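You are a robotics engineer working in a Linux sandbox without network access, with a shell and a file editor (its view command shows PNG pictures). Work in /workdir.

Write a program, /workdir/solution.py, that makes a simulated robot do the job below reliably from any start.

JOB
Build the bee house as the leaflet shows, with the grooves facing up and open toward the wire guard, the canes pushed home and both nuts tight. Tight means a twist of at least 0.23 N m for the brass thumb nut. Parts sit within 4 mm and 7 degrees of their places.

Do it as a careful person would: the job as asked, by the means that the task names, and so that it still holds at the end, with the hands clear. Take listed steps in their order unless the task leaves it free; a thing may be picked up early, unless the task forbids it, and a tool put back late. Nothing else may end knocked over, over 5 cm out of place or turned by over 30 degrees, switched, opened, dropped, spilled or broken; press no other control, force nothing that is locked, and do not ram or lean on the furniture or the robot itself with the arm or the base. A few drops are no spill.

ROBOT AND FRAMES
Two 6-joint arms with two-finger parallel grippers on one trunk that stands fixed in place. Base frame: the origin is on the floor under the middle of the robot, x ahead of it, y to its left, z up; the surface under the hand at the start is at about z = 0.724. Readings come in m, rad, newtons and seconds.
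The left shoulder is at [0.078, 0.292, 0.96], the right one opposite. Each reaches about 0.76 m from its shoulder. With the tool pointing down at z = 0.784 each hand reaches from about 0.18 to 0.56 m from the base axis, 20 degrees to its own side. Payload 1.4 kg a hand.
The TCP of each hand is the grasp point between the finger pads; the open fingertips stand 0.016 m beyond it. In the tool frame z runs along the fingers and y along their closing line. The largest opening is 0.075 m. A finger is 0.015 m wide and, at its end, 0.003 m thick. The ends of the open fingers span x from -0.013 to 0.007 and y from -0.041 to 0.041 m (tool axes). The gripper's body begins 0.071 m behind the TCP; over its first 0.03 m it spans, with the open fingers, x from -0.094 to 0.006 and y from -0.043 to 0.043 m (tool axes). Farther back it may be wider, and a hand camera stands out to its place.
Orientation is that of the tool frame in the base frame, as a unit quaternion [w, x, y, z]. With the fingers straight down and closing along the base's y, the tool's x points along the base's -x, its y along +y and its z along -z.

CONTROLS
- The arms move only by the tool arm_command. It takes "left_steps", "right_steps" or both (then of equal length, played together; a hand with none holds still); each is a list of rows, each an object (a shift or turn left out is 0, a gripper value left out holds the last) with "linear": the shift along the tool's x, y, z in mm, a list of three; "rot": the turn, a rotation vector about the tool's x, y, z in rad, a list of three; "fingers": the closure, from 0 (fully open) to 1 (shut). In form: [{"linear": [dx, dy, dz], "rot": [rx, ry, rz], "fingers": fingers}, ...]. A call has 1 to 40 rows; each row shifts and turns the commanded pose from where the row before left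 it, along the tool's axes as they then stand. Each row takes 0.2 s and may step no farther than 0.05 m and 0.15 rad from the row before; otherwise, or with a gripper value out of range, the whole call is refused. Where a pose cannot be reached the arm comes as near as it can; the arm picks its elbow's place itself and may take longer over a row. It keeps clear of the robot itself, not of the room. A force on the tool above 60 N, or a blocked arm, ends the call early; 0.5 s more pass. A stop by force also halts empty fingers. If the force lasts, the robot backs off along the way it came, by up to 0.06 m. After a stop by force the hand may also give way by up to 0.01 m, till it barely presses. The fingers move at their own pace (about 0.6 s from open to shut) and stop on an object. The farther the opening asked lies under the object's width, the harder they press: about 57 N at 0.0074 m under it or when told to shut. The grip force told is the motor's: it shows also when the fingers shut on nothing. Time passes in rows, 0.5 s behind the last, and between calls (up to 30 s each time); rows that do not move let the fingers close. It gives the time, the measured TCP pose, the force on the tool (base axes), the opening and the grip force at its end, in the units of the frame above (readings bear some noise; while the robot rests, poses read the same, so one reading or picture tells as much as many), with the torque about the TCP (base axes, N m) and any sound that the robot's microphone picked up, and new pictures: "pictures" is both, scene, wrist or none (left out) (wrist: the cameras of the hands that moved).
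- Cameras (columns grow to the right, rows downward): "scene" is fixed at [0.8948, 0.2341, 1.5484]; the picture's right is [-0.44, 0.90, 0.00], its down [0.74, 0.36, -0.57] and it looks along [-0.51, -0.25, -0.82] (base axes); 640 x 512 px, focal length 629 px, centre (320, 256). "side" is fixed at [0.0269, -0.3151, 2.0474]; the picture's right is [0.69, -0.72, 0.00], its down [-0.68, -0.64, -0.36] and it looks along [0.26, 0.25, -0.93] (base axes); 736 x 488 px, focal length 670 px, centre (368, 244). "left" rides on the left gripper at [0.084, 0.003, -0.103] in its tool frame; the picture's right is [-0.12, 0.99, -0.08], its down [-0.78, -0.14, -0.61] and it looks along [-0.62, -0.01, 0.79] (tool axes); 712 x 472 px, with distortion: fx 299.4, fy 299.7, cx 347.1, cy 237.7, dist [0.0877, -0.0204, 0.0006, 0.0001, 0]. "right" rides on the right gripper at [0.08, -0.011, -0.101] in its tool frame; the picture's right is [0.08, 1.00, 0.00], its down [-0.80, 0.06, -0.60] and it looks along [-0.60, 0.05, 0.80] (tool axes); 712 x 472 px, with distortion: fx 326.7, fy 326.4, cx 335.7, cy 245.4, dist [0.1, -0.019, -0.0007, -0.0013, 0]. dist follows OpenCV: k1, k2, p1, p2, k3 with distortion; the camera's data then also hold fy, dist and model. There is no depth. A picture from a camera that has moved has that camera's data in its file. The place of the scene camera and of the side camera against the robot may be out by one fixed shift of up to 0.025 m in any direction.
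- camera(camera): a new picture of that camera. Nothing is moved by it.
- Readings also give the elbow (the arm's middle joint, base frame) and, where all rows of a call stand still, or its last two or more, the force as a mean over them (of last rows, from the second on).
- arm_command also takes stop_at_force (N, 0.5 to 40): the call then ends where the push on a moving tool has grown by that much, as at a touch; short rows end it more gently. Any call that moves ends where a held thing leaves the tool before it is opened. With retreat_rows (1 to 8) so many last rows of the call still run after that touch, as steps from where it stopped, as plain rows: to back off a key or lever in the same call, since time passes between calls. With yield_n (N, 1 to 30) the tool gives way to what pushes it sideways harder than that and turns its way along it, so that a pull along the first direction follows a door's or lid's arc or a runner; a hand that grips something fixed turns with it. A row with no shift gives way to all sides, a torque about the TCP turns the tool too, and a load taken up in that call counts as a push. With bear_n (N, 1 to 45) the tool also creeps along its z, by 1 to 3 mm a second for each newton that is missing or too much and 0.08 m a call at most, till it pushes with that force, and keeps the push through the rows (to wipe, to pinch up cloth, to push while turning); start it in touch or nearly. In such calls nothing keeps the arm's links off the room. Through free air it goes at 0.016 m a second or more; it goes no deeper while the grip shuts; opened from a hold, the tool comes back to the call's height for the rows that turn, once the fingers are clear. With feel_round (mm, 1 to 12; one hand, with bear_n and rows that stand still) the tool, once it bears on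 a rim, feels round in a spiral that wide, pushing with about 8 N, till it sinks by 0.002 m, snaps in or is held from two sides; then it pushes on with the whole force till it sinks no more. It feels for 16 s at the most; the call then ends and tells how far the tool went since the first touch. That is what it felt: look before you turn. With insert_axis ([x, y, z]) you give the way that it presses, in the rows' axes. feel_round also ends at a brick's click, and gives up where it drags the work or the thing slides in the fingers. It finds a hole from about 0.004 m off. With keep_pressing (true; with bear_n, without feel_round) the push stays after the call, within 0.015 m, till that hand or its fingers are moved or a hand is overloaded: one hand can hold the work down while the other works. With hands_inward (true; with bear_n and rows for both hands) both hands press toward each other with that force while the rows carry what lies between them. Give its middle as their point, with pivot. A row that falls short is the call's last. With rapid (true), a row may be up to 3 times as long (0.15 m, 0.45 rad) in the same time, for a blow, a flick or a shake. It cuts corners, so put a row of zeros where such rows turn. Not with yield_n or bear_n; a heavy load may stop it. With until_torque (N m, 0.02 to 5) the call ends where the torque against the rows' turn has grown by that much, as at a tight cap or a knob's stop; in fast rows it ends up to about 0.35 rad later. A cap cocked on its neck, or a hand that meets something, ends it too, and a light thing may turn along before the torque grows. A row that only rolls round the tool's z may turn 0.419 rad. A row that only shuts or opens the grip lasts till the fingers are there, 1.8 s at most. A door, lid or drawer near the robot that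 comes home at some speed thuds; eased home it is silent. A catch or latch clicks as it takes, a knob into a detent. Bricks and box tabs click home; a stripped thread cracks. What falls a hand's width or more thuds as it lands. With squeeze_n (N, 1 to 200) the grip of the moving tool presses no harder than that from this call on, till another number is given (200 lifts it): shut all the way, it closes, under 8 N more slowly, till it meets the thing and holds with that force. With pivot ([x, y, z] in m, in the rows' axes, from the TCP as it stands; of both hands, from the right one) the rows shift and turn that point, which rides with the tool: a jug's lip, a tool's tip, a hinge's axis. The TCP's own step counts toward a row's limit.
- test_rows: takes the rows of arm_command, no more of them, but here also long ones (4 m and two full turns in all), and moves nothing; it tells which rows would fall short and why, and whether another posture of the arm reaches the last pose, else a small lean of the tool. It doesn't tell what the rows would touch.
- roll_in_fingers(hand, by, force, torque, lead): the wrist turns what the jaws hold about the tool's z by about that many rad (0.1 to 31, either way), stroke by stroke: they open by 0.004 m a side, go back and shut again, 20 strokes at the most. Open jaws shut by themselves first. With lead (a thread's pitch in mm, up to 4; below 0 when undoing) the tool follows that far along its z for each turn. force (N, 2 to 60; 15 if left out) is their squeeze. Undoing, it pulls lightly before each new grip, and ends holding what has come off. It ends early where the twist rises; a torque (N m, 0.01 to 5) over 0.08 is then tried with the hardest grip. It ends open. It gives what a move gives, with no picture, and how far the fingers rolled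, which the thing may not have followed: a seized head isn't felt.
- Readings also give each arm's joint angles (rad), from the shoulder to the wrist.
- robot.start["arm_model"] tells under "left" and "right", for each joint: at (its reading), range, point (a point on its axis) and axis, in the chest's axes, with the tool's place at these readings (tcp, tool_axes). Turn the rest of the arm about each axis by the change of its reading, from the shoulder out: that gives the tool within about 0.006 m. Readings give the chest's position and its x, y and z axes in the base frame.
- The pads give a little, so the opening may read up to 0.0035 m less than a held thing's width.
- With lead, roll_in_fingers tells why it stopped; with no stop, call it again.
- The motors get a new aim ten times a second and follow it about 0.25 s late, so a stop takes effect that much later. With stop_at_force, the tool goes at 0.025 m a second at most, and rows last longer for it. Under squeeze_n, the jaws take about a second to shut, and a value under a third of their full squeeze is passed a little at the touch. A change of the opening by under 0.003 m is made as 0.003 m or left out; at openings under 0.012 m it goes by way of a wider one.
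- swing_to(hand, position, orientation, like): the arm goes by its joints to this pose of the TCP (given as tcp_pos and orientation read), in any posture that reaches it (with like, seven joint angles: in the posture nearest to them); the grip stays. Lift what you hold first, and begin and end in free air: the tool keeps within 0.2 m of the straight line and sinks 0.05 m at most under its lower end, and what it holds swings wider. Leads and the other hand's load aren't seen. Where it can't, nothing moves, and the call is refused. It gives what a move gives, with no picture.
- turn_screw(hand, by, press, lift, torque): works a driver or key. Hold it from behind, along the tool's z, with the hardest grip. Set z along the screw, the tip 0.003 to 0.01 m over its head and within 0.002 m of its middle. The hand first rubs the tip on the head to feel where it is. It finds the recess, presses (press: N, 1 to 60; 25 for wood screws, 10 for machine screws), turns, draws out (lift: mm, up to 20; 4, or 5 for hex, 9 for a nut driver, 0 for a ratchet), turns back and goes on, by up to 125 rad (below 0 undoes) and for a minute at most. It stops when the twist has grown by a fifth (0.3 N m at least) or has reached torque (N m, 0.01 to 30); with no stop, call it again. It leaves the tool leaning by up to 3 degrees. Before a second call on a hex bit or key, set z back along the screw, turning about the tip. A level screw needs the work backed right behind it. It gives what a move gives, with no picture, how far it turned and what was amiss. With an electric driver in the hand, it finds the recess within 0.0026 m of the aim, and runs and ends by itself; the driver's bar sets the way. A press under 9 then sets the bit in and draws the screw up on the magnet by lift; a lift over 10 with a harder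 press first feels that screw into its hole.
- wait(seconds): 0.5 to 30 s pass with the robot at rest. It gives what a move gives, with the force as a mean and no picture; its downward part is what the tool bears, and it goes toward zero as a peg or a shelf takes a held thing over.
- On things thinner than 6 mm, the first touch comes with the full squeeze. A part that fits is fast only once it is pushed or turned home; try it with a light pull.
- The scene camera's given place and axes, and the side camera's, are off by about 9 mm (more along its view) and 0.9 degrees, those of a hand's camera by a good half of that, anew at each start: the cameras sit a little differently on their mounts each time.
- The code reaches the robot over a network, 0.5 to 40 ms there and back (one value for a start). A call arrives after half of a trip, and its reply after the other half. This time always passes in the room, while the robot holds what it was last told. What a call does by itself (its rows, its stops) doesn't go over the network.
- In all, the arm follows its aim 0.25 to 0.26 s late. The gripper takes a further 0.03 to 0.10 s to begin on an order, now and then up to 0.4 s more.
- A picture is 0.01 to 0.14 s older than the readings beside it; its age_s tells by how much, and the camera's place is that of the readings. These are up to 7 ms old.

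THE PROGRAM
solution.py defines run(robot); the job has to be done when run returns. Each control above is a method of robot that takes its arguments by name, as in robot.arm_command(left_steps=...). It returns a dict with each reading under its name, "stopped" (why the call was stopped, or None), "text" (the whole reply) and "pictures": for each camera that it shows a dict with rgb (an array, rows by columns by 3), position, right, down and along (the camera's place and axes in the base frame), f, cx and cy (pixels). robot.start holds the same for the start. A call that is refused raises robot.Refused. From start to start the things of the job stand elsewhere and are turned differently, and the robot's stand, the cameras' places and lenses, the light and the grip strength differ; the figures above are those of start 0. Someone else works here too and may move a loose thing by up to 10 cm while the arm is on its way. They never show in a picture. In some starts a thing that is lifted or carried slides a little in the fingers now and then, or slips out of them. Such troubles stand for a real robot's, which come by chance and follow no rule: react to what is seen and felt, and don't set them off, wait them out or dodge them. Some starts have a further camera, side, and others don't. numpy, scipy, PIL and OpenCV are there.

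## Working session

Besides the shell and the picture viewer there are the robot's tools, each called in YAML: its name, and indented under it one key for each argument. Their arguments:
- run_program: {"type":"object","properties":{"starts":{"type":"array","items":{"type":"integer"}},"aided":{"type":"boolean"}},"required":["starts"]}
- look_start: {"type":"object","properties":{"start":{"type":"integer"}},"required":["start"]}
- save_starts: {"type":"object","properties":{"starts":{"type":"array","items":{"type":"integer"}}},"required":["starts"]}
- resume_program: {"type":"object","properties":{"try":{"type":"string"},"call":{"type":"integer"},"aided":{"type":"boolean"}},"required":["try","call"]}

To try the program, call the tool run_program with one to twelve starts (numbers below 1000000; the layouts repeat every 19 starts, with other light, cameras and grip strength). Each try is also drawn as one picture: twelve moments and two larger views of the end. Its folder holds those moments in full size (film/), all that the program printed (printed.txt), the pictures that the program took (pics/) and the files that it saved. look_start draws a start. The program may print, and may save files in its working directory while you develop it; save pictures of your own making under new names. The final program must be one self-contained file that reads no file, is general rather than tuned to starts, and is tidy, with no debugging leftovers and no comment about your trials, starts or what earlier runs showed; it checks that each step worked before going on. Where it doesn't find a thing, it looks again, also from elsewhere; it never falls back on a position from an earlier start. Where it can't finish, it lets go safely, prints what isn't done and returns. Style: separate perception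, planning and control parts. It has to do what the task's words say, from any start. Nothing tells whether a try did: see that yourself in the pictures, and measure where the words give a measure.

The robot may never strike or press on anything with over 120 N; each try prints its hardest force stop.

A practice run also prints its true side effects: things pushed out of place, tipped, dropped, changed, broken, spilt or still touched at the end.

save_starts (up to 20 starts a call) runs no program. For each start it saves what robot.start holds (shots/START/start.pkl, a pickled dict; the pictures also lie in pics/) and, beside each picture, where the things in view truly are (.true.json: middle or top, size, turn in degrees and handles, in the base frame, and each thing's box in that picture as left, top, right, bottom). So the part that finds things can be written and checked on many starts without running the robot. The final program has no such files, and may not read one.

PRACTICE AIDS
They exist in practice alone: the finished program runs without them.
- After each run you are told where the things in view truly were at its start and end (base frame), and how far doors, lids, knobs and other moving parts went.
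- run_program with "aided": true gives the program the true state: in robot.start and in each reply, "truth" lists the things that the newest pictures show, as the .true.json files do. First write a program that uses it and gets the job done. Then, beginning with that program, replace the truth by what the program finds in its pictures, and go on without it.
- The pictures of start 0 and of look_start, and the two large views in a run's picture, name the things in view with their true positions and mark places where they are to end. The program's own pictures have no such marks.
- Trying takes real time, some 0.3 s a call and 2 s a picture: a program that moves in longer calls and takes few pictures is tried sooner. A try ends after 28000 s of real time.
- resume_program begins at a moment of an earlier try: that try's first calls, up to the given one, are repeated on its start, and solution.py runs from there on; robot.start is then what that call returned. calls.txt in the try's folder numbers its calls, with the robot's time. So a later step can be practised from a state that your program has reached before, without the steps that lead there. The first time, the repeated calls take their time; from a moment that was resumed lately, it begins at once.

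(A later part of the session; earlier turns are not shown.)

```bash
cd /workdir && ./mk full && wc -l solution.py src/* && cat mk dry sm tr && nproc
```

```text
2459 solution.py
  2459 solution.py
   220 src/10_geometry.py
   319 src/20_shapes.py
   298 src/30_perception.py
   138 src/35_calibration.py
   258 src/40_room.py
   564 src/50_planning.py
   109 src/60_hand.py
   488 src/70_job.py
  4853 total
#!/bin/bash
cd /workdir; if [ -z "$1" ]; then cat src/*.py | grep -v -E '^\s*(trace|trace_look|save)\(' > solution.py; else (cat src/*.py | sed 's/^def run(robot)/def main(robot)/'; cat dev/rec.py dev/$1.py) > solution.py; fi; python3 -m py_compile solution.py && wc -l solution.py
#!/bin/bash
cd /workdir; export OMP_NUM_THREADS=1 OPENBLAS_NUM_THREADS=1
echo "$@" | tr ' ' '\n' | xargs -P2 -n1 ./py dev/dry.py > tmp/dry.txt 2>&1; sort -n tmp/dry.txt | uniq | cut -c1-260 | tail -40
#!/usr/bin/env python3
# compact summary of traces: sm RUNPREFIX
import sys,glob,re
for d in sorted(glob.glob(f'/workdir/runs/{sys.argv[1]}*')):
    out=[];L=open(d+'/trace.txt').read().split('\n');turns=0
    for i,l in enumerate(L):
        w=l.split()
        if len(w)<2: continue
        if w[1]=='PLAN':
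            s=[k for k,x in enumerate(w) if x in('left','right')][0];c=float(w[s+1])
            out.append(f"| {w[0]}:{''.join(x[0] for x in w[2:s]).upper()}{w[s][0]}"+(f'({c:.0f})' if c>5 else ''))
        elif w[1]=='fed':
            if w[2]=='0': out.append('f1')
            else: out[-1]='f'+str(int(w[2])+1)
        elif w[1]=='pushed': out.append('P')
        elif w[1]=='stroke': out.append(f'| {w[0]}:drag')
        elif w[1]=='slide': out.append(w[2])
        elif w[1]=='nut': turns+=1
        elif w[1]=='turned' and w[2]=='True' and 'turned' not in L[i+1]: out.append(f'{w[0]}:N{turns}={w[4]}');turns=0
        elif w[1]=='SETBACK': out.append('\n   !!'+l.replace('SETBACK ',''))
        elif w[1]=='Traceback': out.append('\n'+'\n'.join(L[i:]));break
    print(d.split('/')[-1],' '.join(out))
#!/bin/bash
cd /workdir; d=$(ls -d runs/${1}* | tail -1); cat $d/trace.txt
2
```

```bash
cd /workdir && (nohup ./dry $(seq 0 18) > tmp/dry_out.txt 2>&1 &) ; cat src/70_job.py
```

```text
# =============================================================================
# Control: the job
# =============================================================================

SURVEY = {
    "left": [(290, 130, 930, 0, -15), (400, 150, 930, -10, 5), (290, 330, 930, 0, -20), (300, 250, 930, 55, 5),
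             (440, 340, 930, 0, 0), (400, 330, 920, -60, 15), (300, 360, 930, -10, 20), (500, 300, 930, 0, 15)],
    "right": [(250, -240, 950, -50, 10), (250, -245, 930, 0, -12), (380, -170, 930, -10, 0), (330, -170, 920, 60, 10),
              (290, -70, 930, 0, -15), (400, -70, 930, 10, 10), (350, -100, 920, -45, 20), (300, -170, 930, 0, 20)],
}


def survey(robot, hands):
    """Views of the whole table from both hands."""
    views = [hand.view for hand in hands]
    for places in zip(*(SURVEY[hand.side] for hand in hands)):
        rows = [hand.rows(hand.paced(hand.joints_for(straight(hand.pose, pose(*place) @ DOWN)), 230))
                for hand, place in zip(hands, places)]
        count = max(map(len, rows)) + 1
        reply = robot.arm_command(pictures="wrist", **{
            hand.side + "_steps": some + [{"linear": [0, 0, 0]}] * (count - len(some)) for hand, some in zip(hands, rows)})
        for hand in hands:
            hand.read(reply)
            views.append(View(hand.picture, hand.arm, hand.joints, hand.width))
    return views


class Builder:
    """Carries out the steps with both hands, looking before and after each."""

    PATIENCE, TIGHT = 7, 0.36

    def __init__(self, robot):
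        self.robot = robot
        self.hands = [Hand(robot, side) for side in ("left", "right")]
        self.room = Room(survey(robot, self.hands))
        self.planner = Planner(self.room, self.hands)
        self.steps = leaflet_steps()

    @property
    def floor(self):
        return self.room.all(FLOOR)[0]

    def look(self, hands, doubts):
        """Corrects the hands, their loads and the parts in view by a picture from each hand."""
        for hand in hands:
            picture = hand.picture or self.robot.camera(camera=hand.side)["pictures"][hand.side]
            hand.view = View(picture, hand.arm, hand.joints, hand.width, self.planner.other(hand).solids)
            hand.drift, hand.picture = np.eye(4), None
            if hand.held:
                hand.held.attach(hand.view)
        headings = {part: part.pose[:3, 0] for part in [*doubts, *(hand.held for hand in hands if hand.held)]}
        fit = self.room.observe([hand.view for hand in hands], doubts)
        for hand in hands:
            hand.drift = twist(untwist(hand.view.pose @ inverse(hand.arm.tool(hand.joints) @ hand.arm.mount())))
            if hand.held:
                hand.held.attach(hand)
        trace_look(self, hands, doubts, fit)
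        for part, heading in headings.items():
            if dot(heading, part.pose[:3, 0]) < (0.98 if part.parent in hands else 0):
                raise Setback(f"the {part.shape.name} is turned otherwise than planned")
        return fit

    def travel(self, hand, tool, width=None, picture=False):
        """Takes a hand to a pose by a free way; the other hand makes room if it has to."""
        near = self.planner.berth(hand, arm_solids(hand.arm, hand.arm.joints(tool), tool, OPEN, hand.load)[None])[0] < 30
        way = None if near else self.planner.route(hand, tool, width or hand.width)
        if way is None:
            if tool is not self.planner.homes[hand]:
                self.park(self.planner.other(hand))
            way = self.planner.route(hand, tool, width or hand.width)
        if way is None:
            raise Setback(f"no free way for the {hand.side} hand")
        hand.fly(way, width, picture=picture)

    def park(self, hand):
        if norm((hand.pose - self.planner.homes[hand])[:3, 3]) > 20:
            self.travel(hand, self.planner.homes[hand])

    def watch(self, hand, point, parts, skip=0, height=70):
        """Brings a hand's camera to where it sees these parts; tells whether there is such a place."""
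        for tool in self.planner.viewpoints(hand, point, parts, height)[skip:skip + 3]:
            if norm((tool - hand.pose)[:3, 3]) < 30 and np.trace(tool[:3, :3].T @ hand.pose[:3, :3]) > 2.95:
                return True
            if self.planner.route(hand, tool, hand.width) is not None:
                self.travel(hand, tool, None if hand.held else OPEN, picture=True)
                return True
        return False

    def search(self, shape, near=(400, 0)):
        """Looks for one more part of a shape: from three sides round a place, then all over the table."""
        places = np.array(list(itertools.product((250, 450, 650), range(-480, 480, 190))))
        places = sorted(places[self.planner.inland(places) > -120], key=lambda place: norm(place - near))
        views = []
        for number, place in enumerate(np.array([near] * 3 + places)):
            ghosts = [Part(shape, pose(*place + offset, self.room.table)) for offset in itertools.product((-70, 0, 70), repeat=2)]
            for hand in sorted(self.hands, key=lambda hand: norm(hand.arm.base[:2] - place)):
                if not hand.held and self.watch(hand, ghosts[4].middle, ghosts, skip=6 * number * (number < 3), height=160):
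                    self.look([hand], {})
                    views, area = views[-2:] + [hand.view], (place - 140, place + 140)
                    found = len(views) > 1 and self.room.detect_fallen(shape, views, *area)
                    if found := found or number > 1 and self.room.detect(shape, views, 1, *area):
                        self.room.resolve(found, views)
                        return found[0]
                    break
        raise Setback(f"no {shape.name} is to be seen")

    def find_again(self, part):
        """Searches for a part that is not where it was; what it carries has gone with it."""
        family, parts, clutter = self.room.family(part), self.room.parts, self.room.clutter
        self.room.parts = [other for other in parts if other not in family]
        self.room.clutter = np.concatenate([clutter, solids_of(family)])
        try:
            found = self.search(assembly(part, family), part.middle[:2])
        finally:
            self.room.parts, self.room.clutter = parts, clutter
        part.pose, part.direction_proof, part.failed_grasps = found.pose, found.direction_proof, []

    def confirm(self, hand, part):
        """Looks at a resting part; if it is not where it was, it is searched for."""
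        doubt = (1, 0.5, 0, 3, 0, 0.5) if part.parent else (15, 2, 0, 0, 0, 1) if part.shape is CANE else NUDGED
        if self.look([hand], {part: TUMBLED if part.face else doubt}).quality(part) < 0.5:
            self.relocate([hand], part.parent or part)

    def check_house(self, eyes, doubts=()):
        doubts = {self.floor: NUDGED, **dict(doubts)}
        if (fit := self.look(eyes, doubts)).quality(self.floor, unseen=1.0) >= 0.5:
            return fit
        self.relocate(eyes, self.floor)
        return self.look(eyes, doubts)

    def relocate(self, eyes, part):
        if self.look(eyes, {part: PUSHED}).quality(part) < 0.55:
            self.find_again(part)
            raise Setback(f"the {part.shape.name} has been moved")

    def grip(self, hand, part, grasp, skew=0):
        """Looks at a part from just above and shuts the fingers on it; a grasp counts as failed until it holds."""
        opening = opening_for(part.shape, skew)
        part.failed_grasps.append(grasp)
        self.travel(hand, shift(z=42) @ part.pose @ grasp, opening, picture=True)
        self.confirm(hand, part)
        tool = part.pose @ grasp
        hand.glide(shift(z=30) @ tool, tool)
        trace("   at grip", (inverse(tool) @ hand.pose)[:3, 3])
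        hand.set_width(0)
        trace("   width", hand.width)
        if not grasps_on(part.shape, part.face).holds(hand.width):
            hand.set_width(opening)
            hand.glide(shift(z=42) @ tool)
            raise Setback(f"the grasp of the {part.shape.name} failed")
        part.failed_grasps.pop()

    def pick(self, hand, part, grasp, skew=0):
        self.grip(hand, part, grasp, skew)
        hand.held, hand.held_width, part.pose = part, hand.width, part.pose @ swivel(grasp, skew)
        part.attach(hand)
        part.local = shift(y=-transform(inverse(hand.pose), part.middle)[1]) @ part.local
        unsure = bool(skew) or part.shape is BLOCK
        hand.glide(shift(z=100 if part.shape in WALLS else 35) @ hand.pose, speed=120, picture=unsure)
        if unsure:
            self.look([hand], {})

    def let_go(self, hand, parent, width, *way):
        hand.set_width(width)
        hand.held.attach(parent)
        hand.held = None
        hand.glide(*way, speed=140, picture=True)

    def put_down(self, hand, spot):
        part = hand.held
        self.travel(hand, shift(z=35) @ spot @ inverse(part.local), picture=True)
        self.look([hand], {})
        tool = spot @ inverse(part.local)
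        hand.glide(shift(z=25) @ tool, shift(z=-1.5) @ tool)
        self.let_go(hand, None, GRASPS[part.shape].opening, shift(z=42) @ tool)
        part.pose = spot
        self.confirm(hand, part)

    def move(self, part, hand, grasp, spot):
        self.pick(hand, part, grasp)
        self.put_down(hand, spot)

    def shove(self, hand, part, touch, run_up, move):
        """Pushes a flat part over the table with the shut fingers."""
        self.travel(hand, shift(z=40) @ part.pose @ touch, 0, picture=True)
        self.confirm(hand, part)
        tool = part.pose @ touch
        hand.glide(shift(z=30) @ tool, tool)
        hand.glide(move @ run_up @ tool, speed=60)
        part.pose = shift(*transform(hand.pose - run_up @ tool, 16 * Z)[:2]) @ part.pose
        trace("   slid", hand.force, coordinates(part.pose))
        hand.glide(part.pose @ touch, shift(z=40) @ part.pose @ touch, picture=True)
        self.relocate([hand], part)
        trace("   slid", coordinates(part.pose))

    def offset(self, part, goal):
        """How far a part is out of its seat along the way, and its miss across it (floor's axes)."""
        miss = (inverse(self.floor.pose) @ part.pose - goal.seat)[:3, 3]
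        return miss @ goal.way_out, miss - (miss @ goal.way_out) * goal.way_out

    def tool_at(self, hand, goal, distance):
        return self.floor.pose @ goal.at(distance) @ inverse(hand.held.local)

    def pass_gate(self, hand, goal, gate, eyes):
        """Takes the held part through a gate; while it is held up, it is drawn back, looked at and tried again."""
        part = hand.held
        on_rod = part.shape not in (CANE, *WALLS)
        ends = np.outer([-1, 1], X * (ROD_X * (part.shape is not NUT) if on_rod else part.shape.bounds[1, 0]))

        def lag_behind(frame):
            return (transform(inverse(self.floor.pose) @ part.pose - frame, ends) @ goal.way_out).max()

        for attempt in range(18 if on_rod else 7):
            if attempt == (1 if part.shape is CANE else 4):
                self.add_witness(eyes, part)
            doubts = {part: SLID_IN_HAND} if attempt and len(eyes) > 1 and part.shape not in (NUT, ROOF) else {}
            way = entry(goal, gate, unit(-part.local[0, :3] * [1, 1, 0]), attempt)
            if (attempt % 3 == 1 if on_rod else attempt) or (attempt == 0 and part.shape in (ROOF, NUT, *WALLS)):
                hand.glide(self.floor.pose @ shift(*7 * goal.way_out) @ way[0] @ inverse(part.local), picture=True)
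                self.check_house(eyes, doubts)
                trace("   before", coordinates(inverse(self.floor.pose @ shift(*7 * goal.way_out) @ way[0]) @ part.pose))
                if lag_behind(way[0]) > 20:
                    break
            tools = self.floor.pose @ way @ inverse(part.local)
            hand.glide(shift(*rotate(self.floor.pose, 4 * goal.way_out)) @ tools[0], tools[0])
            if norm(hand.force) < 3:
                hand.trim()
            hand.play(hand.joints_for(tools), picture=not on_rod)
            if not on_rod:
                self.check_house(eyes)
            trace("   fed", attempt, lag_behind(way[-1]), self.offset(part, goal)[1], hand.force)
            if lag_behind(way[-1]) < (6 if part.shape is CANE else 4.5):
                return
            hand.glide(shift(*rotate(self.floor.pose, 8 * goal.way_out)) @ hand.pose)
        hand.glide(self.tool_at(hand, goal, goal.clear))
        raise Setback(f"the {part.shape.name} does not go in")

    def add_witness(self, eyes, part):
        """Lets the other hand look on too; tells whether it has joined."""
        other = self.planner.other(eyes[0])
        if joins := other not in eyes and self.watch(other, (part.middle + self.floor.middle) / 2, [part, self.floor]):
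            eyes.append(other)
        return joins

    def push_home(self, goal):
        """Pushes a part into its seat with the shut fingers, and looks where it ends."""
        hand, tool = self.planner.push(goal.part, goal)

        def tool_at(distance):
            return self.floor.pose @ goal.at(distance) @ tool

        self.travel(hand, tool_at(max(goal.gap + 16, goal.slack + 10)), 0, picture=True)
        self.inspect([hand], goal, 1)
        hand.glide(tool_at(-10), speed=45, picture=True)
        goal.part.local = goal.seat
        self.check_house([hand])
        lag = max(transform(hand.pose - tool_at(0), 16 * Z) @ rotate(self.floor.pose, goal.way_out), 0)
        trace("   pushed", transform(hand.pose - tool_at(0), 16 * Z), hand.force)
        goal.part.local = goal.at(lag)
        hand.glide(tool_at(lag + 22), picture=True)
        self.inspect([hand], goal, 0.2 if goal.shape in WALLS else 5)

    def inspect(self, eyes, goal, doubt):
        """Looks where a part sits that has been let go; along its way it may be off by the doubt."""
        part = goal.part
        fit = self.check_house(eyes, {part: np.r_[np.where(goal.way_out, doubt, 1), 1, min(doubt, 3), 1]})
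        trace("   placed", fit.quality(part), coordinates(inverse(goal.seat) @ part.local))
        if fit.found[part] < 0.45 * fit.seen[part] - 5:
            part.attach(None)
            goal.part = None
            self.find_again(part)
            raise Setback(f"the {part.shape.name} has not stayed in its place")

    def seat(self, goal):
        """Makes sure that a fitted part is home; if it will not go, it counts as loose again."""
        for limit in (2, 2.5, 3):
            if goal.gap > limit:
                self.push_home(goal)
        if goal.gap > 4:
            goal.part.attach(None)
            goal.part = None
            raise Setback(f"the {goal.shape.name} does not go home")

    def fit(self, hand, goal):
        """Brings the held part into its seat and lets go of it."""
        part = hand.held
        risk = self.planner.fitting(hand, part, goal, inverse(part.local)[None])
        part.local = part.local @ inverse(alike_turns(part.shape)[risk.argmin()])
        self.travel(hand, self.tool_at(hand, goal, goal.clear), picture=True)
        eyes = [hand]
        if part.shape in (ROOF, NUT):
            self.add_witness(eyes, part)
        if self.check_house(eyes).quality(part) < 0.5 and self.add_witness(eyes, part):
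            self.check_house(eyes, {part: SLID_IN_HAND})
        trace("   hover", coordinates(inverse(self.floor.pose @ goal.at(goal.clear)) @ part.pose), "grasp", coordinates(inverse(part.local) @ DOWN))
        for gate in goal.gates:
            self.pass_gate(hand, goal, gate, eyes)
        distance = self.planner.release_distance(hand, goal)
        distance = max(distance + 4, 40) if part.shape is CANE else distance - 0.5
        hand.glide(self.tool_at(hand, goal, distance))
        trace("   release", distance, *self.offset(part, goal), hand.force)
        away = shift(z=ROD_TOP + 35 - transform(inverse(self.floor.pose), hand.pose[:3, 3])[2]) @ hand.pose
        self.let_go(hand, self.floor, GRASPS[part.shape].width + 7, away)
        goal.part, part.local = part, goal.at(distance * (part.shape is CANE))
        self.inspect(eyes, goal, 5 + goal.gap / 5)

    def bring_floor_near(self, place):
        """Clears a work place and slides the house toward it."""
        def near(aim):
            return norm((coordinates(self.floor.pose)[[0, 1, 3]] - aim) @ np.linalg.inv(WORK_SPREAD)) < 1.4

        for hand in self.hands:
            if hand.held:
                self.put_down(hand, self.planner.resting_place(hand))
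        for nut in self.room.loose(NUT):
            if move := not nut.face and self.planner.clearing(nut):
                self.move(nut, *move)
        end = place
        for _ in range(6):
            if near(end):
                return
            frames, end = self.planner.floor_path(place)
            if near(end):
                return
            hand, grasp, count = self.planner.stroke(frames)
            trace("stroke", hand.side, coordinates(grasp @ DOWN), count)
            self.park(self.planner.other(hand))
            self.drag(hand, grasp, frames[1:count])

    def drag(self, hand, grasp, frames):
        """Slides the house along some poses, pushing on where its friction holds the soft arm back."""
        self.grip(hand, self.floor, grasp)
        self.floor.attach(hand)
        tools, force = frames @ inverse(self.floor.local), np.zeros(3)
        try:
            hand.glide(*tools, speed=70)
            while norm(miss := transform(tools[-1] - hand.pose, 9 * Z) * [1, 1, 0]) > 6 and norm(force) < 9:
                trace("   dragged", hand.force, force, miss)
                force += unit(miss) * min(0.17 * norm(miss), 5)
                hand.glide(tools[-1], speed=50, force=force)
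            trace("   dragged", hand.force, force, miss)
            hand.glide(hand.pose)
        finally:
            x, y, _, yaw = coordinates(self.floor.pose @ shift(z=70))[:4]
            self.floor.local, self.floor.parent = pose(x, y, frames[0, 2, 3], yaw), None
            hand.set_width(GRASPS[FLOOR].opening)
        hand.glide(shift(z=75) @ hand.pose, picture=True)
        self.relocate([hand], self.floor)
        trace("   floor", coordinates(self.floor.pose))

    def turn(self, hand, tools, firm):
        """Turns a nut by one stroke; tells the largest twist and the last pose that was reached.

        A firm stroke bears down, so that the house stays put, and goes in steps that shorten as the twist rises.
        """
        hand.set_width(0, squeeze_n=200 if firm else 15)
        path, done, twists = hand.pressing(hand.joints_for(tools), -Z * (14 if firm else 3)), 0, [0.0]
        held = GRASPS[NUT].holds(hand.width)
        while held and done < len(path) - 1 and twists[-1] < self.TIGHT and np.sum(np.array(twists) > 0.2) < 7:
            count = len(path) if not firm else 3 if done and twists[-1] < 0.12 else 1
            start, done = done, min(done + count, len(path) - 1)
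            hand.play(path[[start, *range(start, done + 1)]])
            twists.append(hand.torque)
            trace("   turned", firm, done, hand.torque, hand.force)
        hand.glide(hand.pose)
        hand.set_width(GRASPS[NUT].width + 11, squeeze_n=200)
        if not held:
            raise Setback("the grasp of the nut failed")
        return max(twists), done

    def tighten(self, nut):
        """Runs a nut down with a light grip, then turns it firmly until the wrist feels enough twist."""
        hand, stroke = self.planner.sweep(nut)
        self.park(self.planner.other(hand))
        self.travel(hand, shift(*nut.pose[:3, 3] + 40 * Z) @ stroke[0], GRASPS[NUT].opening, picture=True)
        self.check_house([hand])
        hand.glide(shift(*nut.pose[:3, 3] + 25 * Z) @ stroke[0], shift(*nut.pose[:3, 3]) @ stroke[0], picture=True)
        slips, largest, firm = 0, 0.0, False
        for turns in np.arange(0, 12, len(stroke) / 50):
            self.check_house([hand], {nut: ON_THREAD})
            gap, tools = nut.local[2, 3] - WALL_TOP - ROOF.level, shift(*nut.pose[:3, 3]) @ stroke
            trace("  nut", hand.side, len(stroke), gap, (hand.pose - tools[0])[:3, 3], coordinates(self.floor.pose)[[0, 1, 3]])
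            firm = firm or gap < 1 or largest > 0.1 or turns > 4.5
            largest, done = self.turn(hand, tools, firm)
            hand.play(hand.joints_for(tools[done::-1]), picture=True)
            hand.trim()
            slips += firm and largest > 0.8 * self.TIGHT
            if firm and largest >= self.TIGHT or slips == 2:
                return hand.glide(shift(z=35) @ tools[0])
        raise Setback("the nut does not get tight")

    def take_next(self, goals):
        """Takes up a part for one of these goals, or first sets it upright or brings it within reach."""
        for part in self.room.parts:
            if part.face and not part.parent:
                return self.move(part, *self.planner.righting(part))
        cost, _, part, hand, grasp = self.planner.choose(goals)
        trace("PLAN", part.shape.name, hand.side, cost, coordinates(part.pose)[[0, 1, 3]], coordinates(grasp @ DOWN)[[0, 3, 4]])
        risk = self.planner.taking(hand, part, part.pose, grasp[None])[0] if cost < np.inf else cost
        if risk > 7 and part.shape in FLAT_PARTS:
            remedies = {self.pick: self.planner.skewed_grasp(part), self.shove: self.planner.shove(part)}
            remedy, (effort, helper, *plan) = min(remedies.items(), key=lambda item: item[1][0])
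            if effort < risk:
                trace("slide", remedy.__name__, risk, effort, helper.side, plan[-1][:2, 3] if len(plan) > 2 else plan[-1], coordinates(part.pose @ plan[0] @ DOWN))
                return remedy(helper, part, *plan)
        if cost == np.inf:
            if part in self.room.astray:
                self.find_again(part)
            raise Setback(f"the {part.shape.name} is out of reach")
        self.pick(hand, part, grasp)

    def advance(self, goals):
        """Reaches one of these goals and takes it off the list."""
        for _ in range(12):
            for goal in goals:
                if goal.part:
                    self.seat(goal)
                    return goals.remove(goal)
            hand = next((hand for hand in self.hands if hand.held), None)
            if not hand:
                self.take_next(goals)
                continue
            goal, spot = self.planner.destination(hand, goals)
            if spot is None:
                self.fit(hand, goal)
            else:
                self.put_down(hand, spot)
        raise Setback(f"no grasp suits the {goals[0].shape.name}")

    def take_stock(self):
        """Searches for what has slipped out of a hand or has not been seen yet."""
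        for hand in self.hands:
            if hand.held and hand.width < hand.held_width / 2:
                part, hand.held = hand.held, None
                part.attach(None)
                self.find_again(part)
        while missing := self.room.missing():
            self.search(missing[0])

    def persist(self, task, *arguments):
        """Carries out a task, trying it again after a setback."""
        for self.planner.setbacks in range(self.PATIENCE + 1):
            save(self)
            try:
                self.take_stock()
                return task(*arguments)
            except (Setback, self.robot.Refused) as setback:
                trace("SETBACK", setback)
                if self.planner.setbacks == self.PATIENCE:
                    raise Setback(setback) from None

    def build(self):
        for goals in filter(None, self.steps):
            if goals[0].shape in WORK_PLACES:
                self.persist(self.bring_floor_near, WORK_PLACES[goals[0].shape])
            while goals:
                self.persist(self.advance, goals)
        nuts = self.room.all(NUT)
        for nut in nuts + nuts[:1]:
            self.persist(self.tighten, nut)

    def withdraw(self):
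        """Sets down what the hands still hold and takes them clear."""
        for hand in self.hands:
            with contextlib.suppress(Setback):
                if hand.held:
                    self.put_down(hand, self.planner.resting_place(hand))
            with contextlib.suppress(Setback):
                if hand.held:
                    hand.glide(shift(z=self.room.table - hand.held.solids[..., 2].min()) @ hand.pose, stop_at_force=6)
            with contextlib.suppress(Setback):
                if hand.held:
                    self.let_go(hand, None, GRASPS[hand.held.shape].opening, shift(z=60) @ hand.pose)
                self.park(hand)


def run(robot):
    builder = Builder(robot)
    try:
        builder.build()
        print("The bee house is built and both nuts are tight.")
    except Setback as setback:
        left = [f"fitting a {goal.shape.name}" for goals in builder.steps for goal in goals] + ["tightening the nuts"]
        print(f"Stopped because {setback}. Not done: {', '.join(dict.fromkeys(left))}.")
    builder.withdraw()
```

run_program:
  starts: [153,154,155,156,157,158]

```text
start 153: the program ran to its end; ended at 1475 s after 536 calls; force stops 0; side effects: none; picture: runs/063_start153/film.png
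truly, at the start (base frame, m): bee house floor middle [0.513, -0.057, 0.777], turned -103.0 degrees; pale nest tray middle [0.431, 0.32, 0.722], turned -122.0 degrees; pale nest tray middle [0.394, 0.234, 0.722], turned 86.0 degrees; pale nest tray middle [0.297, -0.239, 0.722], turned 82.0 degrees; dark nest tray middle [0.291, -0.161, 0.722], turned 73.0 degrees; dark nest tray middle [0.265, -0.349, 0.722], turned 132.0 degrees; dark nest tray middle [0.367, 0.158, 0.722], turned 89.0 degrees; cane block middle [0.329, 0.079, 0.726], turned -79.0 degrees; cane block middle [0.337, -0.04, 0.726], turned -131.0 degrees; bamboo cane middle [0.634, 0.36, 0.726], turned -104.0 degrees; bamboo cane middle [0.629, 0.33, 0.726], turned -104.0 degrees; bamboo cane middle [0.618, 0.298, 0.726], turned -104.0 degrees; bamboo cane middle [0.611, 0.267, 0.726], turned -104.0 degrees; short wall middle [0.498, -0.172, 0.765], turned -14.0 degrees; long wall middle [0.491, -0.199, 0.765], turned -14.0 degrees; short wall middle [0.484, -0.226, 0.765], turned -14.0 degrees
truly, at the end (base frame, m): bee house floor middle [0.372, -0.022, 0.777], turned -94.0 degrees; pale nest tray middle [0.378, 0.012, 0.748], turned -94.0 degrees; pale nest tray middle [0.378, 0.013, 0.78], turned -93.0 degrees; pale nest tray middle [0.378, 0.012, 0.764], turned -93.0 degrees; dark nest tray middle [0.374, -0.056, 0.748], turned -93.0 degrees; dark nest tray middle [0.373, -0.056, 0.78], turned -93.0 degrees; dark nest tray middle [0.374, -0.056, 0.764], turned -94.0 degrees; cane block middle [0.378, 0.013, 0.8], turned -93.0 degrees; cane block middle [0.373, -0.056, 0.8], turned -93.0 degrees; bamboo cane middle [0.365, -0.068, 0.799], turned -93.0 degrees; bamboo cane middle [0.366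, -0.043, 0.799], turned -93.0 degrees; bamboo cane middle [0.371, 0.001, 0.799], turned -93.0 degrees; bamboo cane middle [0.373, 0.026, 0.799], turned -93.0 degrees; short wall middle [0.376, -0.022, 0.771], turned -4.0 degrees; long wall middle [0.433, -0.026, 0.771], turned 86.0 degrees; short wall middle [0.38, 0.047, 0.771], turned -4.0 degrees
The bee house is built and both nuts are tight.
real 2747 in calls 2578 calls 537

start 154: the program ran to its end; ended at 1389 s after 520 calls; force stops 0; side effects: none; picture: runs/063_start154/film.png
truly, at the start (base frame, m): bee house floor middle [0.516, 0.009, 0.782], turned -80.0 degrees; pale nest tray middle [0.346, -0.227, 0.727], turned 95.0 degrees; pale nest tray middle [0.349, -0.127, 0.727], turned -167.0 degrees; pale nest tray middle [0.318, 0.066, 0.727], turned 104.0 degrees; dark nest tray middle [0.336, 0.239, 0.727], turned -116.0 degrees; dark nest tray middle [0.381, -0.301, 0.727], turned 96.0 degrees; dark nest tray middle [0.311, 0.346, 0.727], turned 106.0 degrees; cane block middle [0.37, 0.149, 0.731], turned -93.0 degrees; cane block middle [0.321, -0.027, 0.731], turned -101.0 degrees; bamboo cane middle [0.49, 0.431, 0.731], turned -85.0 degrees; bamboo cane middle [0.493, 0.401, 0.731], turned -85.0 degrees; bamboo cane middle [0.496, 0.367, 0.731], turned -85.0 degrees; bamboo cane middle [0.499, 0.335, 0.731], turned -85.0 degrees; short wall middle [0.537, -0.116, 0.77], turned 5.0 degrees; long wall middle [0.539, -0.144, 0.77], turned 5.0 degrees; short wall middle [0.542, -0.172, 0.77], turned 5.0 degrees
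truly, at the end (base frame, m): bee house floor middle [0.385, -0.009, 0.782], turned -89.0 degrees; pale nest tray middle [0.388, 0.025, 0.769], turned -89.0 degrees; pale nest tray middle [0.388, 0.026, 0.753], turned -89.0 degrees; pale nest tray middle [0.387, 0.025, 0.785], turned -90.0 degrees; dark nest tray middle [0.389, -0.044, 0.753], turned -89.0 degrees; dark nest tray middle [0.389, -0.043, 0.769], turned -89.0 degrees; dark nest tray middle [0.39, -0.043, 0.785], turned -88.0 degrees; cane block middle [0.387, 0.026, 0.805], turned -89.0 degrees; cane block middle [0.39, -0.043, 0.805], turned -88.0 degrees; bamboo cane middle [0.383, -0.031, 0.804], turned -88.0 degrees; bamboo cane middle [0.381, 0.038, 0.804], turned -89.0 degrees; bamboo cane middle [0.381, 0.014, 0.804], turned -89.0 degrees; short wall middle [0.39, -0.078, 0.776], turned 1.0 degrees; long wall middle [0.447, -0.008, 0.776], turned 91.0 degrees; short wall middle [0.387, 0.06, 0.776], turned 1.0 degrees; wire guard middle [0.325, -0.011, 0.776], turned 91.0 degrees
The bee house is built and both nuts are tight.
real 2637 in calls 2477 calls 521

start 155: the program ran to its end; ended at 1366 s after 493 calls; force stops 0; side effects: none; picture: runs/063_start155/film.png
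truly, at the start (base frame, m): bee house floor middle [0.468, -0.051, 0.788], turned -102.0 degrees; pale nest tray middle [0.29, 0.017, 0.733], turned -105.0 degrees; pale nest tray middle [0.263, -0.381, 0.733], turned 35.0 degrees; pale nest tray middle [0.272, 0.133, 0.733], turned -127.0 degrees; dark nest tray middle [0.322, 0.234, 0.733], turned 146.0 degrees; dark nest tray middle [0.273, -0.195, 0.733], turned 106.0 degrees; dark nest tray middle [0.247, -0.282, 0.733], turned -106.0 degrees; cane block middle [0.282, 0.388, 0.737], turned -102.0 degrees; cane block middle [0.241, -0.082, 0.737], turned 21.0 degrees; bamboo cane middle [0.475, 0.379, 0.737], turned -91.0 degrees; bamboo cane middle [0.474, 0.349, 0.737], turned -91.0 degrees; bamboo cane middle [0.473, 0.315, 0.737], turned -91.0 degrees; bamboo cane middle [0.461, 0.268, 0.737], turned -92.0 degrees; short wall middle [0.457, -0.17, 0.776], turned -1.0 degrees; long wall middle [0.455, -0.254, 0.776], turned -1.0 degrees; short wall middle [0.455, -0.226, 0.776], turned -1.0 degrees
truly, at the end (base frame, m): bee house floor middle [0.381, -0.021, 0.788], turned -91.0 degrees; pale nest tray middle [0.385, 0.013, 0.775], turned -91.0 degrees; pale nest tray middle [0.385, 0.013, 0.791], turned -93.0 degrees; pale nest tray middle [0.386, 0.013, 0.759], turned -92.0 degrees; dark nest tray middle [0.383, -0.056, 0.759], turned -91.0 degrees; dark nest tray middle [0.383, -0.056, 0.791], turned -91.0 degrees; dark nest tray middle [0.383, -0.056, 0.775], turned -91.0 degrees; cane block middle [0.385, 0.014, 0.811], turned -91.0 degrees; cane block middle [0.383, -0.056, 0.811], turned -90.0 degrees; bamboo cane middle [0.378, 0.002, 0.811], turned -92.0 degrees; bamboo cane middle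 [0.374, -0.043, 0.811], turned -90.0 degrees; bamboo cane middle [0.375, -0.068, 0.811], turned -90.0 degrees; short wall middle [0.386, 0.048, 0.782], turned -1.0 degrees; long wall middle [0.442, -0.023, 0.782], turned 89.0 degrees; short wall middle [0.383, -0.09, 0.782], turned -1.0 degrees; wire guard middle [0.32, -0.02, 0.782], turned 89.0 degrees
The bee house is built and both nuts are tight.
real 2485 in calls 2326 calls 494

start 156: the program ran to its end; ended at 1289 s after 465 calls; force stops 0; side effects: none; picture: runs/063_start156/film.png
truly, at the start (base frame, m): bee house floor middle [0.515, -0.153, 0.785], turned 69.0 degrees; pale nest tray middle [0.278, -0.396, 0.73], turned 12.0 degrees; pale nest tray middle [0.332, -0.164, 0.73], turned 64.0 degrees; pale nest tray middle [0.407, 0.264, 0.73], turned 124.0 degrees; dark nest tray middle [0.342, -0.08, 0.73], turned 90.0 degrees; dark nest tray middle [0.225, -0.514, 0.73], turned 1.0 degrees; dark nest tray middle [0.311, -0.271, 0.73], turned -76.0 degrees; cane block middle [0.384, 0.022, 0.734], turned 79.0 degrees; cane block middle [0.384, 0.117, 0.734], turned 78.0 degrees; bamboo cane middle [0.614, 0.233, 0.734], turned -103.0 degrees; bamboo cane middle [0.588, 0.208, 0.734], turned -103.0 degrees; bamboo cane middle [0.6, 0.171, 0.734], turned -103.0 degrees; bamboo cane middle [0.597, 0.139, 0.734], turned -104.0 degrees; short wall middle [0.484, -0.301, 0.773], turned -13.0 degrees; long wall middle [0.465, -0.382, 0.773], turned -13.0 degrees; short wall middle [0.471, -0.355, 0.773], turned -13.0 degrees
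truly, at the end (base frame, m): bee house floor middle [0.355, -0.014, 0.785], turned -94.0 degrees; pale nest tray middle [0.361, 0.02, 0.756], turned -93.0 degrees; pale nest tray middle [0.361, 0.02, 0.772], turned -93.0 degrees; pale nest tray middle [0.361, 0.02, 0.788], turned -94.0 degrees; dark nest tray middle [0.357, -0.049, 0.772], turned -93.0 degrees; dark nest tray middle [0.357, -0.049, 0.756], turned -93.0 degrees; dark nest tray middle [0.357, -0.049, 0.788], turned -95.0 degrees; cane block middle [0.361, 0.02, 0.808], turned -93.0 degrees; cane block middle [0.356, -0.049, 0.808], turned -92.0 degrees; bamboo cane middle [0.346, -0.036, 0.808], turned -92.0 degrees; bamboo cane middle [0.356, 0.033, 0.808], turned -93.0 degrees; bamboo cane middle [0.354, 0.008, 0.808], turned -93.0 degrees; bamboo cane middle [0.346, -0.06, 0.808], turned -92.0 degrees; short wall middle [0.363, 0.055, 0.779], turned -3.0 degrees; long wall middle [0.417, -0.018, 0.779], turned 86.0 degrees; short wall middle [0.355, -0.083, 0.779], turned -4.0 degrees
The bee house is built and both nuts are tight.
real 2579 in calls 2418 calls 466

start 157: the program ran to its end; ended at 1434 s after 505 calls; force stops 0; side effects: none; picture: runs/063_start157/film.png
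truly, at the start (base frame, m): bee house floor middle [0.431, -0.012, 0.778], turned 13.0 degrees; pale nest tray middle [0.282, -0.048, 0.723], turned 114.0 degrees; pale nest tray middle [0.241, -0.338, 0.723], turned 0.0 degrees; pale nest tray middle [0.225, 0.132, 0.723], turned -87.0 degrees; dark nest tray middle [0.229, 0.346, 0.723], turned -41.0 degrees; dark nest tray middle [0.261, -0.166, 0.723], turned 89.0 degrees; dark nest tray middle [0.384, -0.275, 0.723], turned -83.0 degrees; cane block middle [0.265, 0.062, 0.727], turned -95.0 degrees; cane block middle [0.228, 0.206, 0.727], turned -71.0 degrees; bamboo cane middle [0.414, 0.436, 0.727], turned -86.0 degrees; bamboo cane middle [0.416, 0.406, 0.727], turned -86.0 degrees; bamboo cane middle [0.425, 0.372, 0.727], turned -86.0 degrees; bamboo cane middle [0.421, 0.34, 0.727], turned -86.0 degrees; short wall middle [0.449, -0.112, 0.766], turned 4.0 degrees; long wall middle [0.451, -0.14, 0.766], turned 4.0 degrees; short wall middle [0.453, -0.168, 0.766], turned 4.0 degrees
truly, at the end (base frame, m): bee house floor middle [0.364, -0.013, 0.778], turned -94.0 degrees; pale nest tray middle [0.37, 0.021, 0.765], turned -93.0 degrees; pale nest tray middle [0.369, 0.021, 0.749], turned -93.0 degrees; pale nest tray middle [0.369, 0.021, 0.781], turned -93.0 degrees; dark nest tray middle [0.365, -0.048, 0.781], turned -93.0 degrees; dark nest tray middle [0.365, -0.048, 0.749], turned -94.0 degrees; dark nest tray middle [0.365, -0.048, 0.765], turned -94.0 degrees; cane block middle [0.37, 0.021, 0.801], turned -92.0 degrees; cane block middle [0.366, -0.048, 0.801], turned -93.0 degrees; bamboo cane middle [0.363, 0.008, 0.801], turned -92.0 degrees; bamboo cane middle [0.36, -0.035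, 0.8], turned -93.0 degrees; bamboo cane middle [0.359, -0.06, 0.8], turned -94.0 degrees; bamboo cane middle [0.364, 0.033, 0.801], turned -92.0 degrees; short wall middle [0.367, -0.014, 0.772], turned -4.0 degrees; long wall middle [0.425, -0.017, 0.772], turned 86.0 degrees; short wall middle [0.372, 0.055, 0.772], turned -4.0 degrees
The bee house is built and both nuts are tight.
real 2691 in calls 2514 calls 506

start 158: the program ran to its end; ended at 1529 s after 576 calls; force stops 0; side effects: none; picture: runs/063_start158/film.png
truly, at the start (base frame, m): bee house floor middle [0.522, 0.023, 0.778], turned -71.0 degrees; pale nest tray middle [0.371, -0.38, 0.723], turned 68.0 degrees; pale nest tray middle [0.334, -0.137, 0.723], turned -100.0 degrees; pale nest tray middle [0.373, -0.062, 0.723], turned -86.0 degrees; dark nest tray middle [0.356, 0.044, 0.723], turned 24.0 degrees; dark nest tray middle [0.33, 0.343, 0.723], turned 105.0 degrees; dark nest tray middle [0.359, -0.26, 0.723], turned -91.0 degrees; cane block middle [0.325, 0.183, 0.727], turned 106.0 degrees; cane block middle [0.632, 0.351, 0.727], turned -178.0 degrees; bamboo cane middle [0.466, 0.451, 0.727], turned -82.0 degrees; bamboo cane middle [0.47, 0.421, 0.727], turned -82.0 degrees; bamboo cane middle [0.475, 0.387, 0.727], turned -82.0 degrees; bamboo cane middle [0.49, 0.358, 0.727], turned -82.0 degrees; short wall middle [0.54, -0.093, 0.766], turned 8.0 degrees; long wall middle [0.552, -0.177, 0.766], turned -172.0 degrees; short wall middle [0.548, -0.149, 0.766], turned 8.0 degrees
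truly, at the end (base frame, m): bee house floor middle [0.365, -0.003, 0.778], turned -86.0 degrees; pale nest tray middle [0.365, 0.032, 0.781], turned -88.0 degrees; pale nest tray middle [0.366, 0.031, 0.765], turned -86.0 degrees; pale nest tray middle [0.366, 0.031, 0.749], turned -86.0 degrees; dark nest tray middle [0.37, -0.038, 0.749], turned -86.0 degrees; dark nest tray middle [0.371, -0.038, 0.781], turned -86.0 degrees; dark nest tray middle [0.371, -0.037, 0.765], turned -86.0 degrees; cane block middle [0.366, 0.032, 0.801], turned -86.0 degrees; cane block middle [0.371, -0.037, 0.801], turned -85.0 degrees; bamboo cane middle [0.361, 0.019, 0.801], turned -86.0 degrees; bamboo cane middle [0.364, -0.025, 0.801], turned -85.0 degrees; bamboo cane middle [0.359, 0.044, 0.801], turned -86.0 degrees; bamboo cane middle [0.366, -0.05, 0.801], turned -85.0 degrees; short wall middle [0.363, 0.066, 0.772], turned 4.0 degrees; long wall middle [0.426, 0.001, 0.772], turned -86.0 degrees; short wall middle [0.368, -0.003, 0.772], turned 4.0 degrees
The bee house is built and both nuts are tight.
real 3026 in calls 2833 calls 577
```

```bash
cd /workdir; ./sm 063; cat tmp/dry_out.txt | cut -c1-200; ls runs/063_start156 | grep -v "^o0\|^k0\|^state" | head -20
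```

```text
063_start153 | 8:PTl f1 f1 | 20:DTr(9) 
   !!25 the dark tray has been moved | 25:DTr(9) f1 f1 | 39:PTr(9) | 47:PTl f1 f1 | 60:DTl(9) | 68:DTr f1 f1 | 81:PTl(9) | 90:PTr f1 f1 | 103:DTr(9) | 111:DTr f1 f1 | 123:CBr f1 f1 | 135:CBr(8) 
   !!136 the cane block is turned otherwise than planned | 136:CBl 
   !!141 the left hand was held up | 143:CBl(8) 
   !!144 the cane block is turned otherwise than planned | 144:CBl | 152:CBl | 160:CBl f1 f1 | 172:drag | 181:Cl f1 P | 196:Cl f1 P | 211:Cl f1 P | 226:Cl f1 P | 241:drag | 250:SWr f1 | 261:SWr f1 | 272:SWr 
   !!276 the right hand was held up | 279:SWr f1 P | 294:WGr f1 | 306:LWr(6) f1 | 317:Rr(5) f1 | 331:Nl f2 | 351:Nl f1 422:N9=-0.03 433:N1=0.38 487:N8=0.02 502:N1=0.03 518:N1=0.38 531:N1=0.39
063_start154 | 8:PTl 
   !!13 the pale tray has been moved | 13:PTl f1 f1 | 25:DTl f1 f1 | 37:PTr(9) | 46:PTl f1 f1 | 59:DTr(9) | 68:DTr f1 f1 | 80:PTr(9) | 88:PTl f1 f1 | 101:DTl(9) | 109:DTr f1 f1 | 122:CBl f1 f1 | 135:CBr f5 f1 | 164:drag | 173:Cl f1 P | 187:Cl f1 P | 200:Cl f1 P | 214:Cl f1 P | 229:drag | 239:SWr f1 | 251:SWr f1 | 262:SWr f1 | 273:WGr f1 P | 287:LWr(5) f1 P | 301:Rl f1 | 316:Nl f3 | 338:Nl f4 414:N8=0.03 429:N1=0.13 438:N1=0.48 497:N9=0.05 506:N1=0.37 515:N1=0.42
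063_start155 | 8:DTl(8) | 16:DTr f1 f1 | 29:PTr(9) 
   !!33 the pale tray has been moved | 33:PTl(5) f1 f1 | 46:PTl(9) | 54:PTl f1 f1 | 66:DTr(9) | 75:DTr f1 f1 | 87:DTr(12) | 95:DTr f1 f1 | 107:PTr(12) | 115:PTl f1 f1 | 128:CBr f1 f1 | 141:CBl(8) | 150:CBl f1 f1 | 162:drag | 171:Cl f1 P | 185:Cl f1 P | 199:Cl 
   !!203 the cane has been moved | 203:Cl f1 P | 217:Cl f1 P | 232:drag | 242:SWr f1 | 254:SWr f1 | 265:SWr f1 | 276:WGr f1 P | 290:LWr(6) f1 | 301:Rl f1 | 316:Nl f1 | 330:Nl(9) f1 400:N9=0.08 406:N1=0.48 465:N9=0.01 478:N1=0.39 488:N1=0.36
063_start156 | 8:PTr f1 f1 | 20:DTr f1 f1 | 32:PTr f1 f1 | 44:DTr 
   !!48 the right hand was held up | 50:DTr f1 f1 | 62:PTr f1 f1 | 75:DTr(9) | 83:DTr f1 f1 | 95:CBr f1 f1 | 107:CBr f1 f1 | 119:drag | 126:drag | 134:Cl f1 P | 149:Cl f1 P | 164:Cl f1 P | 179:Cl f1 P | 194:drag | 201:SWr f1 | 212:SWr f1 | 223:SWr f1 | 234:WGr f1 P | 248:LWr(6) f1 | 259:Rr f1 | 273:Nl f1 | 288:Nl(16) | 296:Nr f1 367:N9=-0.01 381:N1=0.41 440:N9=0.03 451:N1=0.40 460:N1=0.44
063_start157 | 8:PTr 
   !!13 the pale tray has been moved | 13:DTr f1 f1 | 25:PTr f1 f1 | 39:DTr f1 f1 | 51:PTr f1 f1 | 63:DTl(10) | 71:DTl f1 f1 | 85:PTl(11) | 93:PTl f1 f1 | 106:CBr | 115:CBl f1 f1 | 128:CBl(9) | 136:CBl f1 f1 | 156:drag | 170:Cl f1 P | 184:Cl f1 P | 197:Cl f1 P | 211:Cl f1 P | 226:drag | 235:SWr f1 | 247:SWr f1 | 258:SWr f1 | 269:WGr f1 P | 283:LWr(5) f1 | 294:Rl(7) | 302:Rl f2 | 322:Nl f2 | 341:Nl f1 410:N9=0.02 420:N1=0.36 479:N9=0.04 486:N1=0.46 
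   !!495 the right hand was held up 500:N2=0.45
063_start158 | 8:PTl f1 f1 | 21:DTr f1 f1 | 34:PTl f1 f1 | 47:DTr f1 f1 | 60:DTl(9) | 69:DTr f9 f1 | 112:PTr(9) | 120:PTl f1 f1 | 133:CBl(8) | 141:CBl f1 f1 | 153:CBl(inf) pick 
   !!157 the left hand was held up | 159:CBl(11) 
   !!160 the cane block is turned otherwise than planned | 160:CBl f1 f1 | 172:drag 
   !!183 the floor has been moved | 183:drag | 191:Cl f1 P | 204:Cl f1 P | 222:Cl f1 P | 236:Cl 
   !!241 the grasp of the cane failed | 241:Cl 
   !!246 the grasp of the cane failed | 246:Cl(7) f1 P | 261:drag | 271:SWr f1 | 283:SWr f1 | 294:SWr f1 | 305:WGr f1 P | 319:LWr(6) f1 | 330:Rl f1 | 345:Nl f1 | 360:Nl 
   !!365 the left hand was held up | 369:Nl 
   !!370 the left hand was held up | 370:Nl(10) f1 439:N9=-0.01 455:N1=0.24 466:N1=0.37 525:N9=0.04 536:N1=0.41 561:N2=0.29 571:N1=0.44
       ^^^^^^^^^
    if fit.found[part] < 0.45 * fit.seen[part] - 5:
    self.inspect(eyes, goal, 5 + goal.gap / 5)
    ~~~~~~~~~~~~^^^^^^^^^^^^^^^^^^^^^^^^^^^^^^
  File "/workdir/src/70_job.py", line 271, in inspect
  File "/workdir/src/70_job.py", line 308, in fit
0 CRASH Traceback (most recent call last):
AttributeError: 'FF' object has no attribute 'found'
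1 CRASH Traceback (most recent call last):
2 CRASH Traceback (most recent call last):
3 CRASH Traceback (most recent call last):
4 CRASH Traceback (most recent call last):
5 CRASH Traceback (most recent call last):
6 CRASH Traceback (most recent call last):
7 CRASH Traceback (most recent call last):
8 CRASH Traceback (most recent call last):
9 CRASH Traceback (most recent call last):
10 CRASH Traceback (most recent call last):
11 CRASH Traceback (most recent call last):
 12 1s DTr
 12 1s PTl
 12 1s PTr
 12 2s DTr
 12 5s DTr
12 CRASH Traceback (most recent call last):
 13 1s PTl
13 CRASH Traceback (most recent call last):
14 CRASH Traceback (most recent call last):
15 CRASH Traceback (most recent call last):
16 CRASH Traceback (most recent call last):
17 CRASH Traceback (most recent call last):
18 CRASH Traceback (most recent call last):
 21 3s DTl(9) DTr
calls.txt
film
film.png
pics
printed.txt
rec.pkl
solution.py
trace.txt
```

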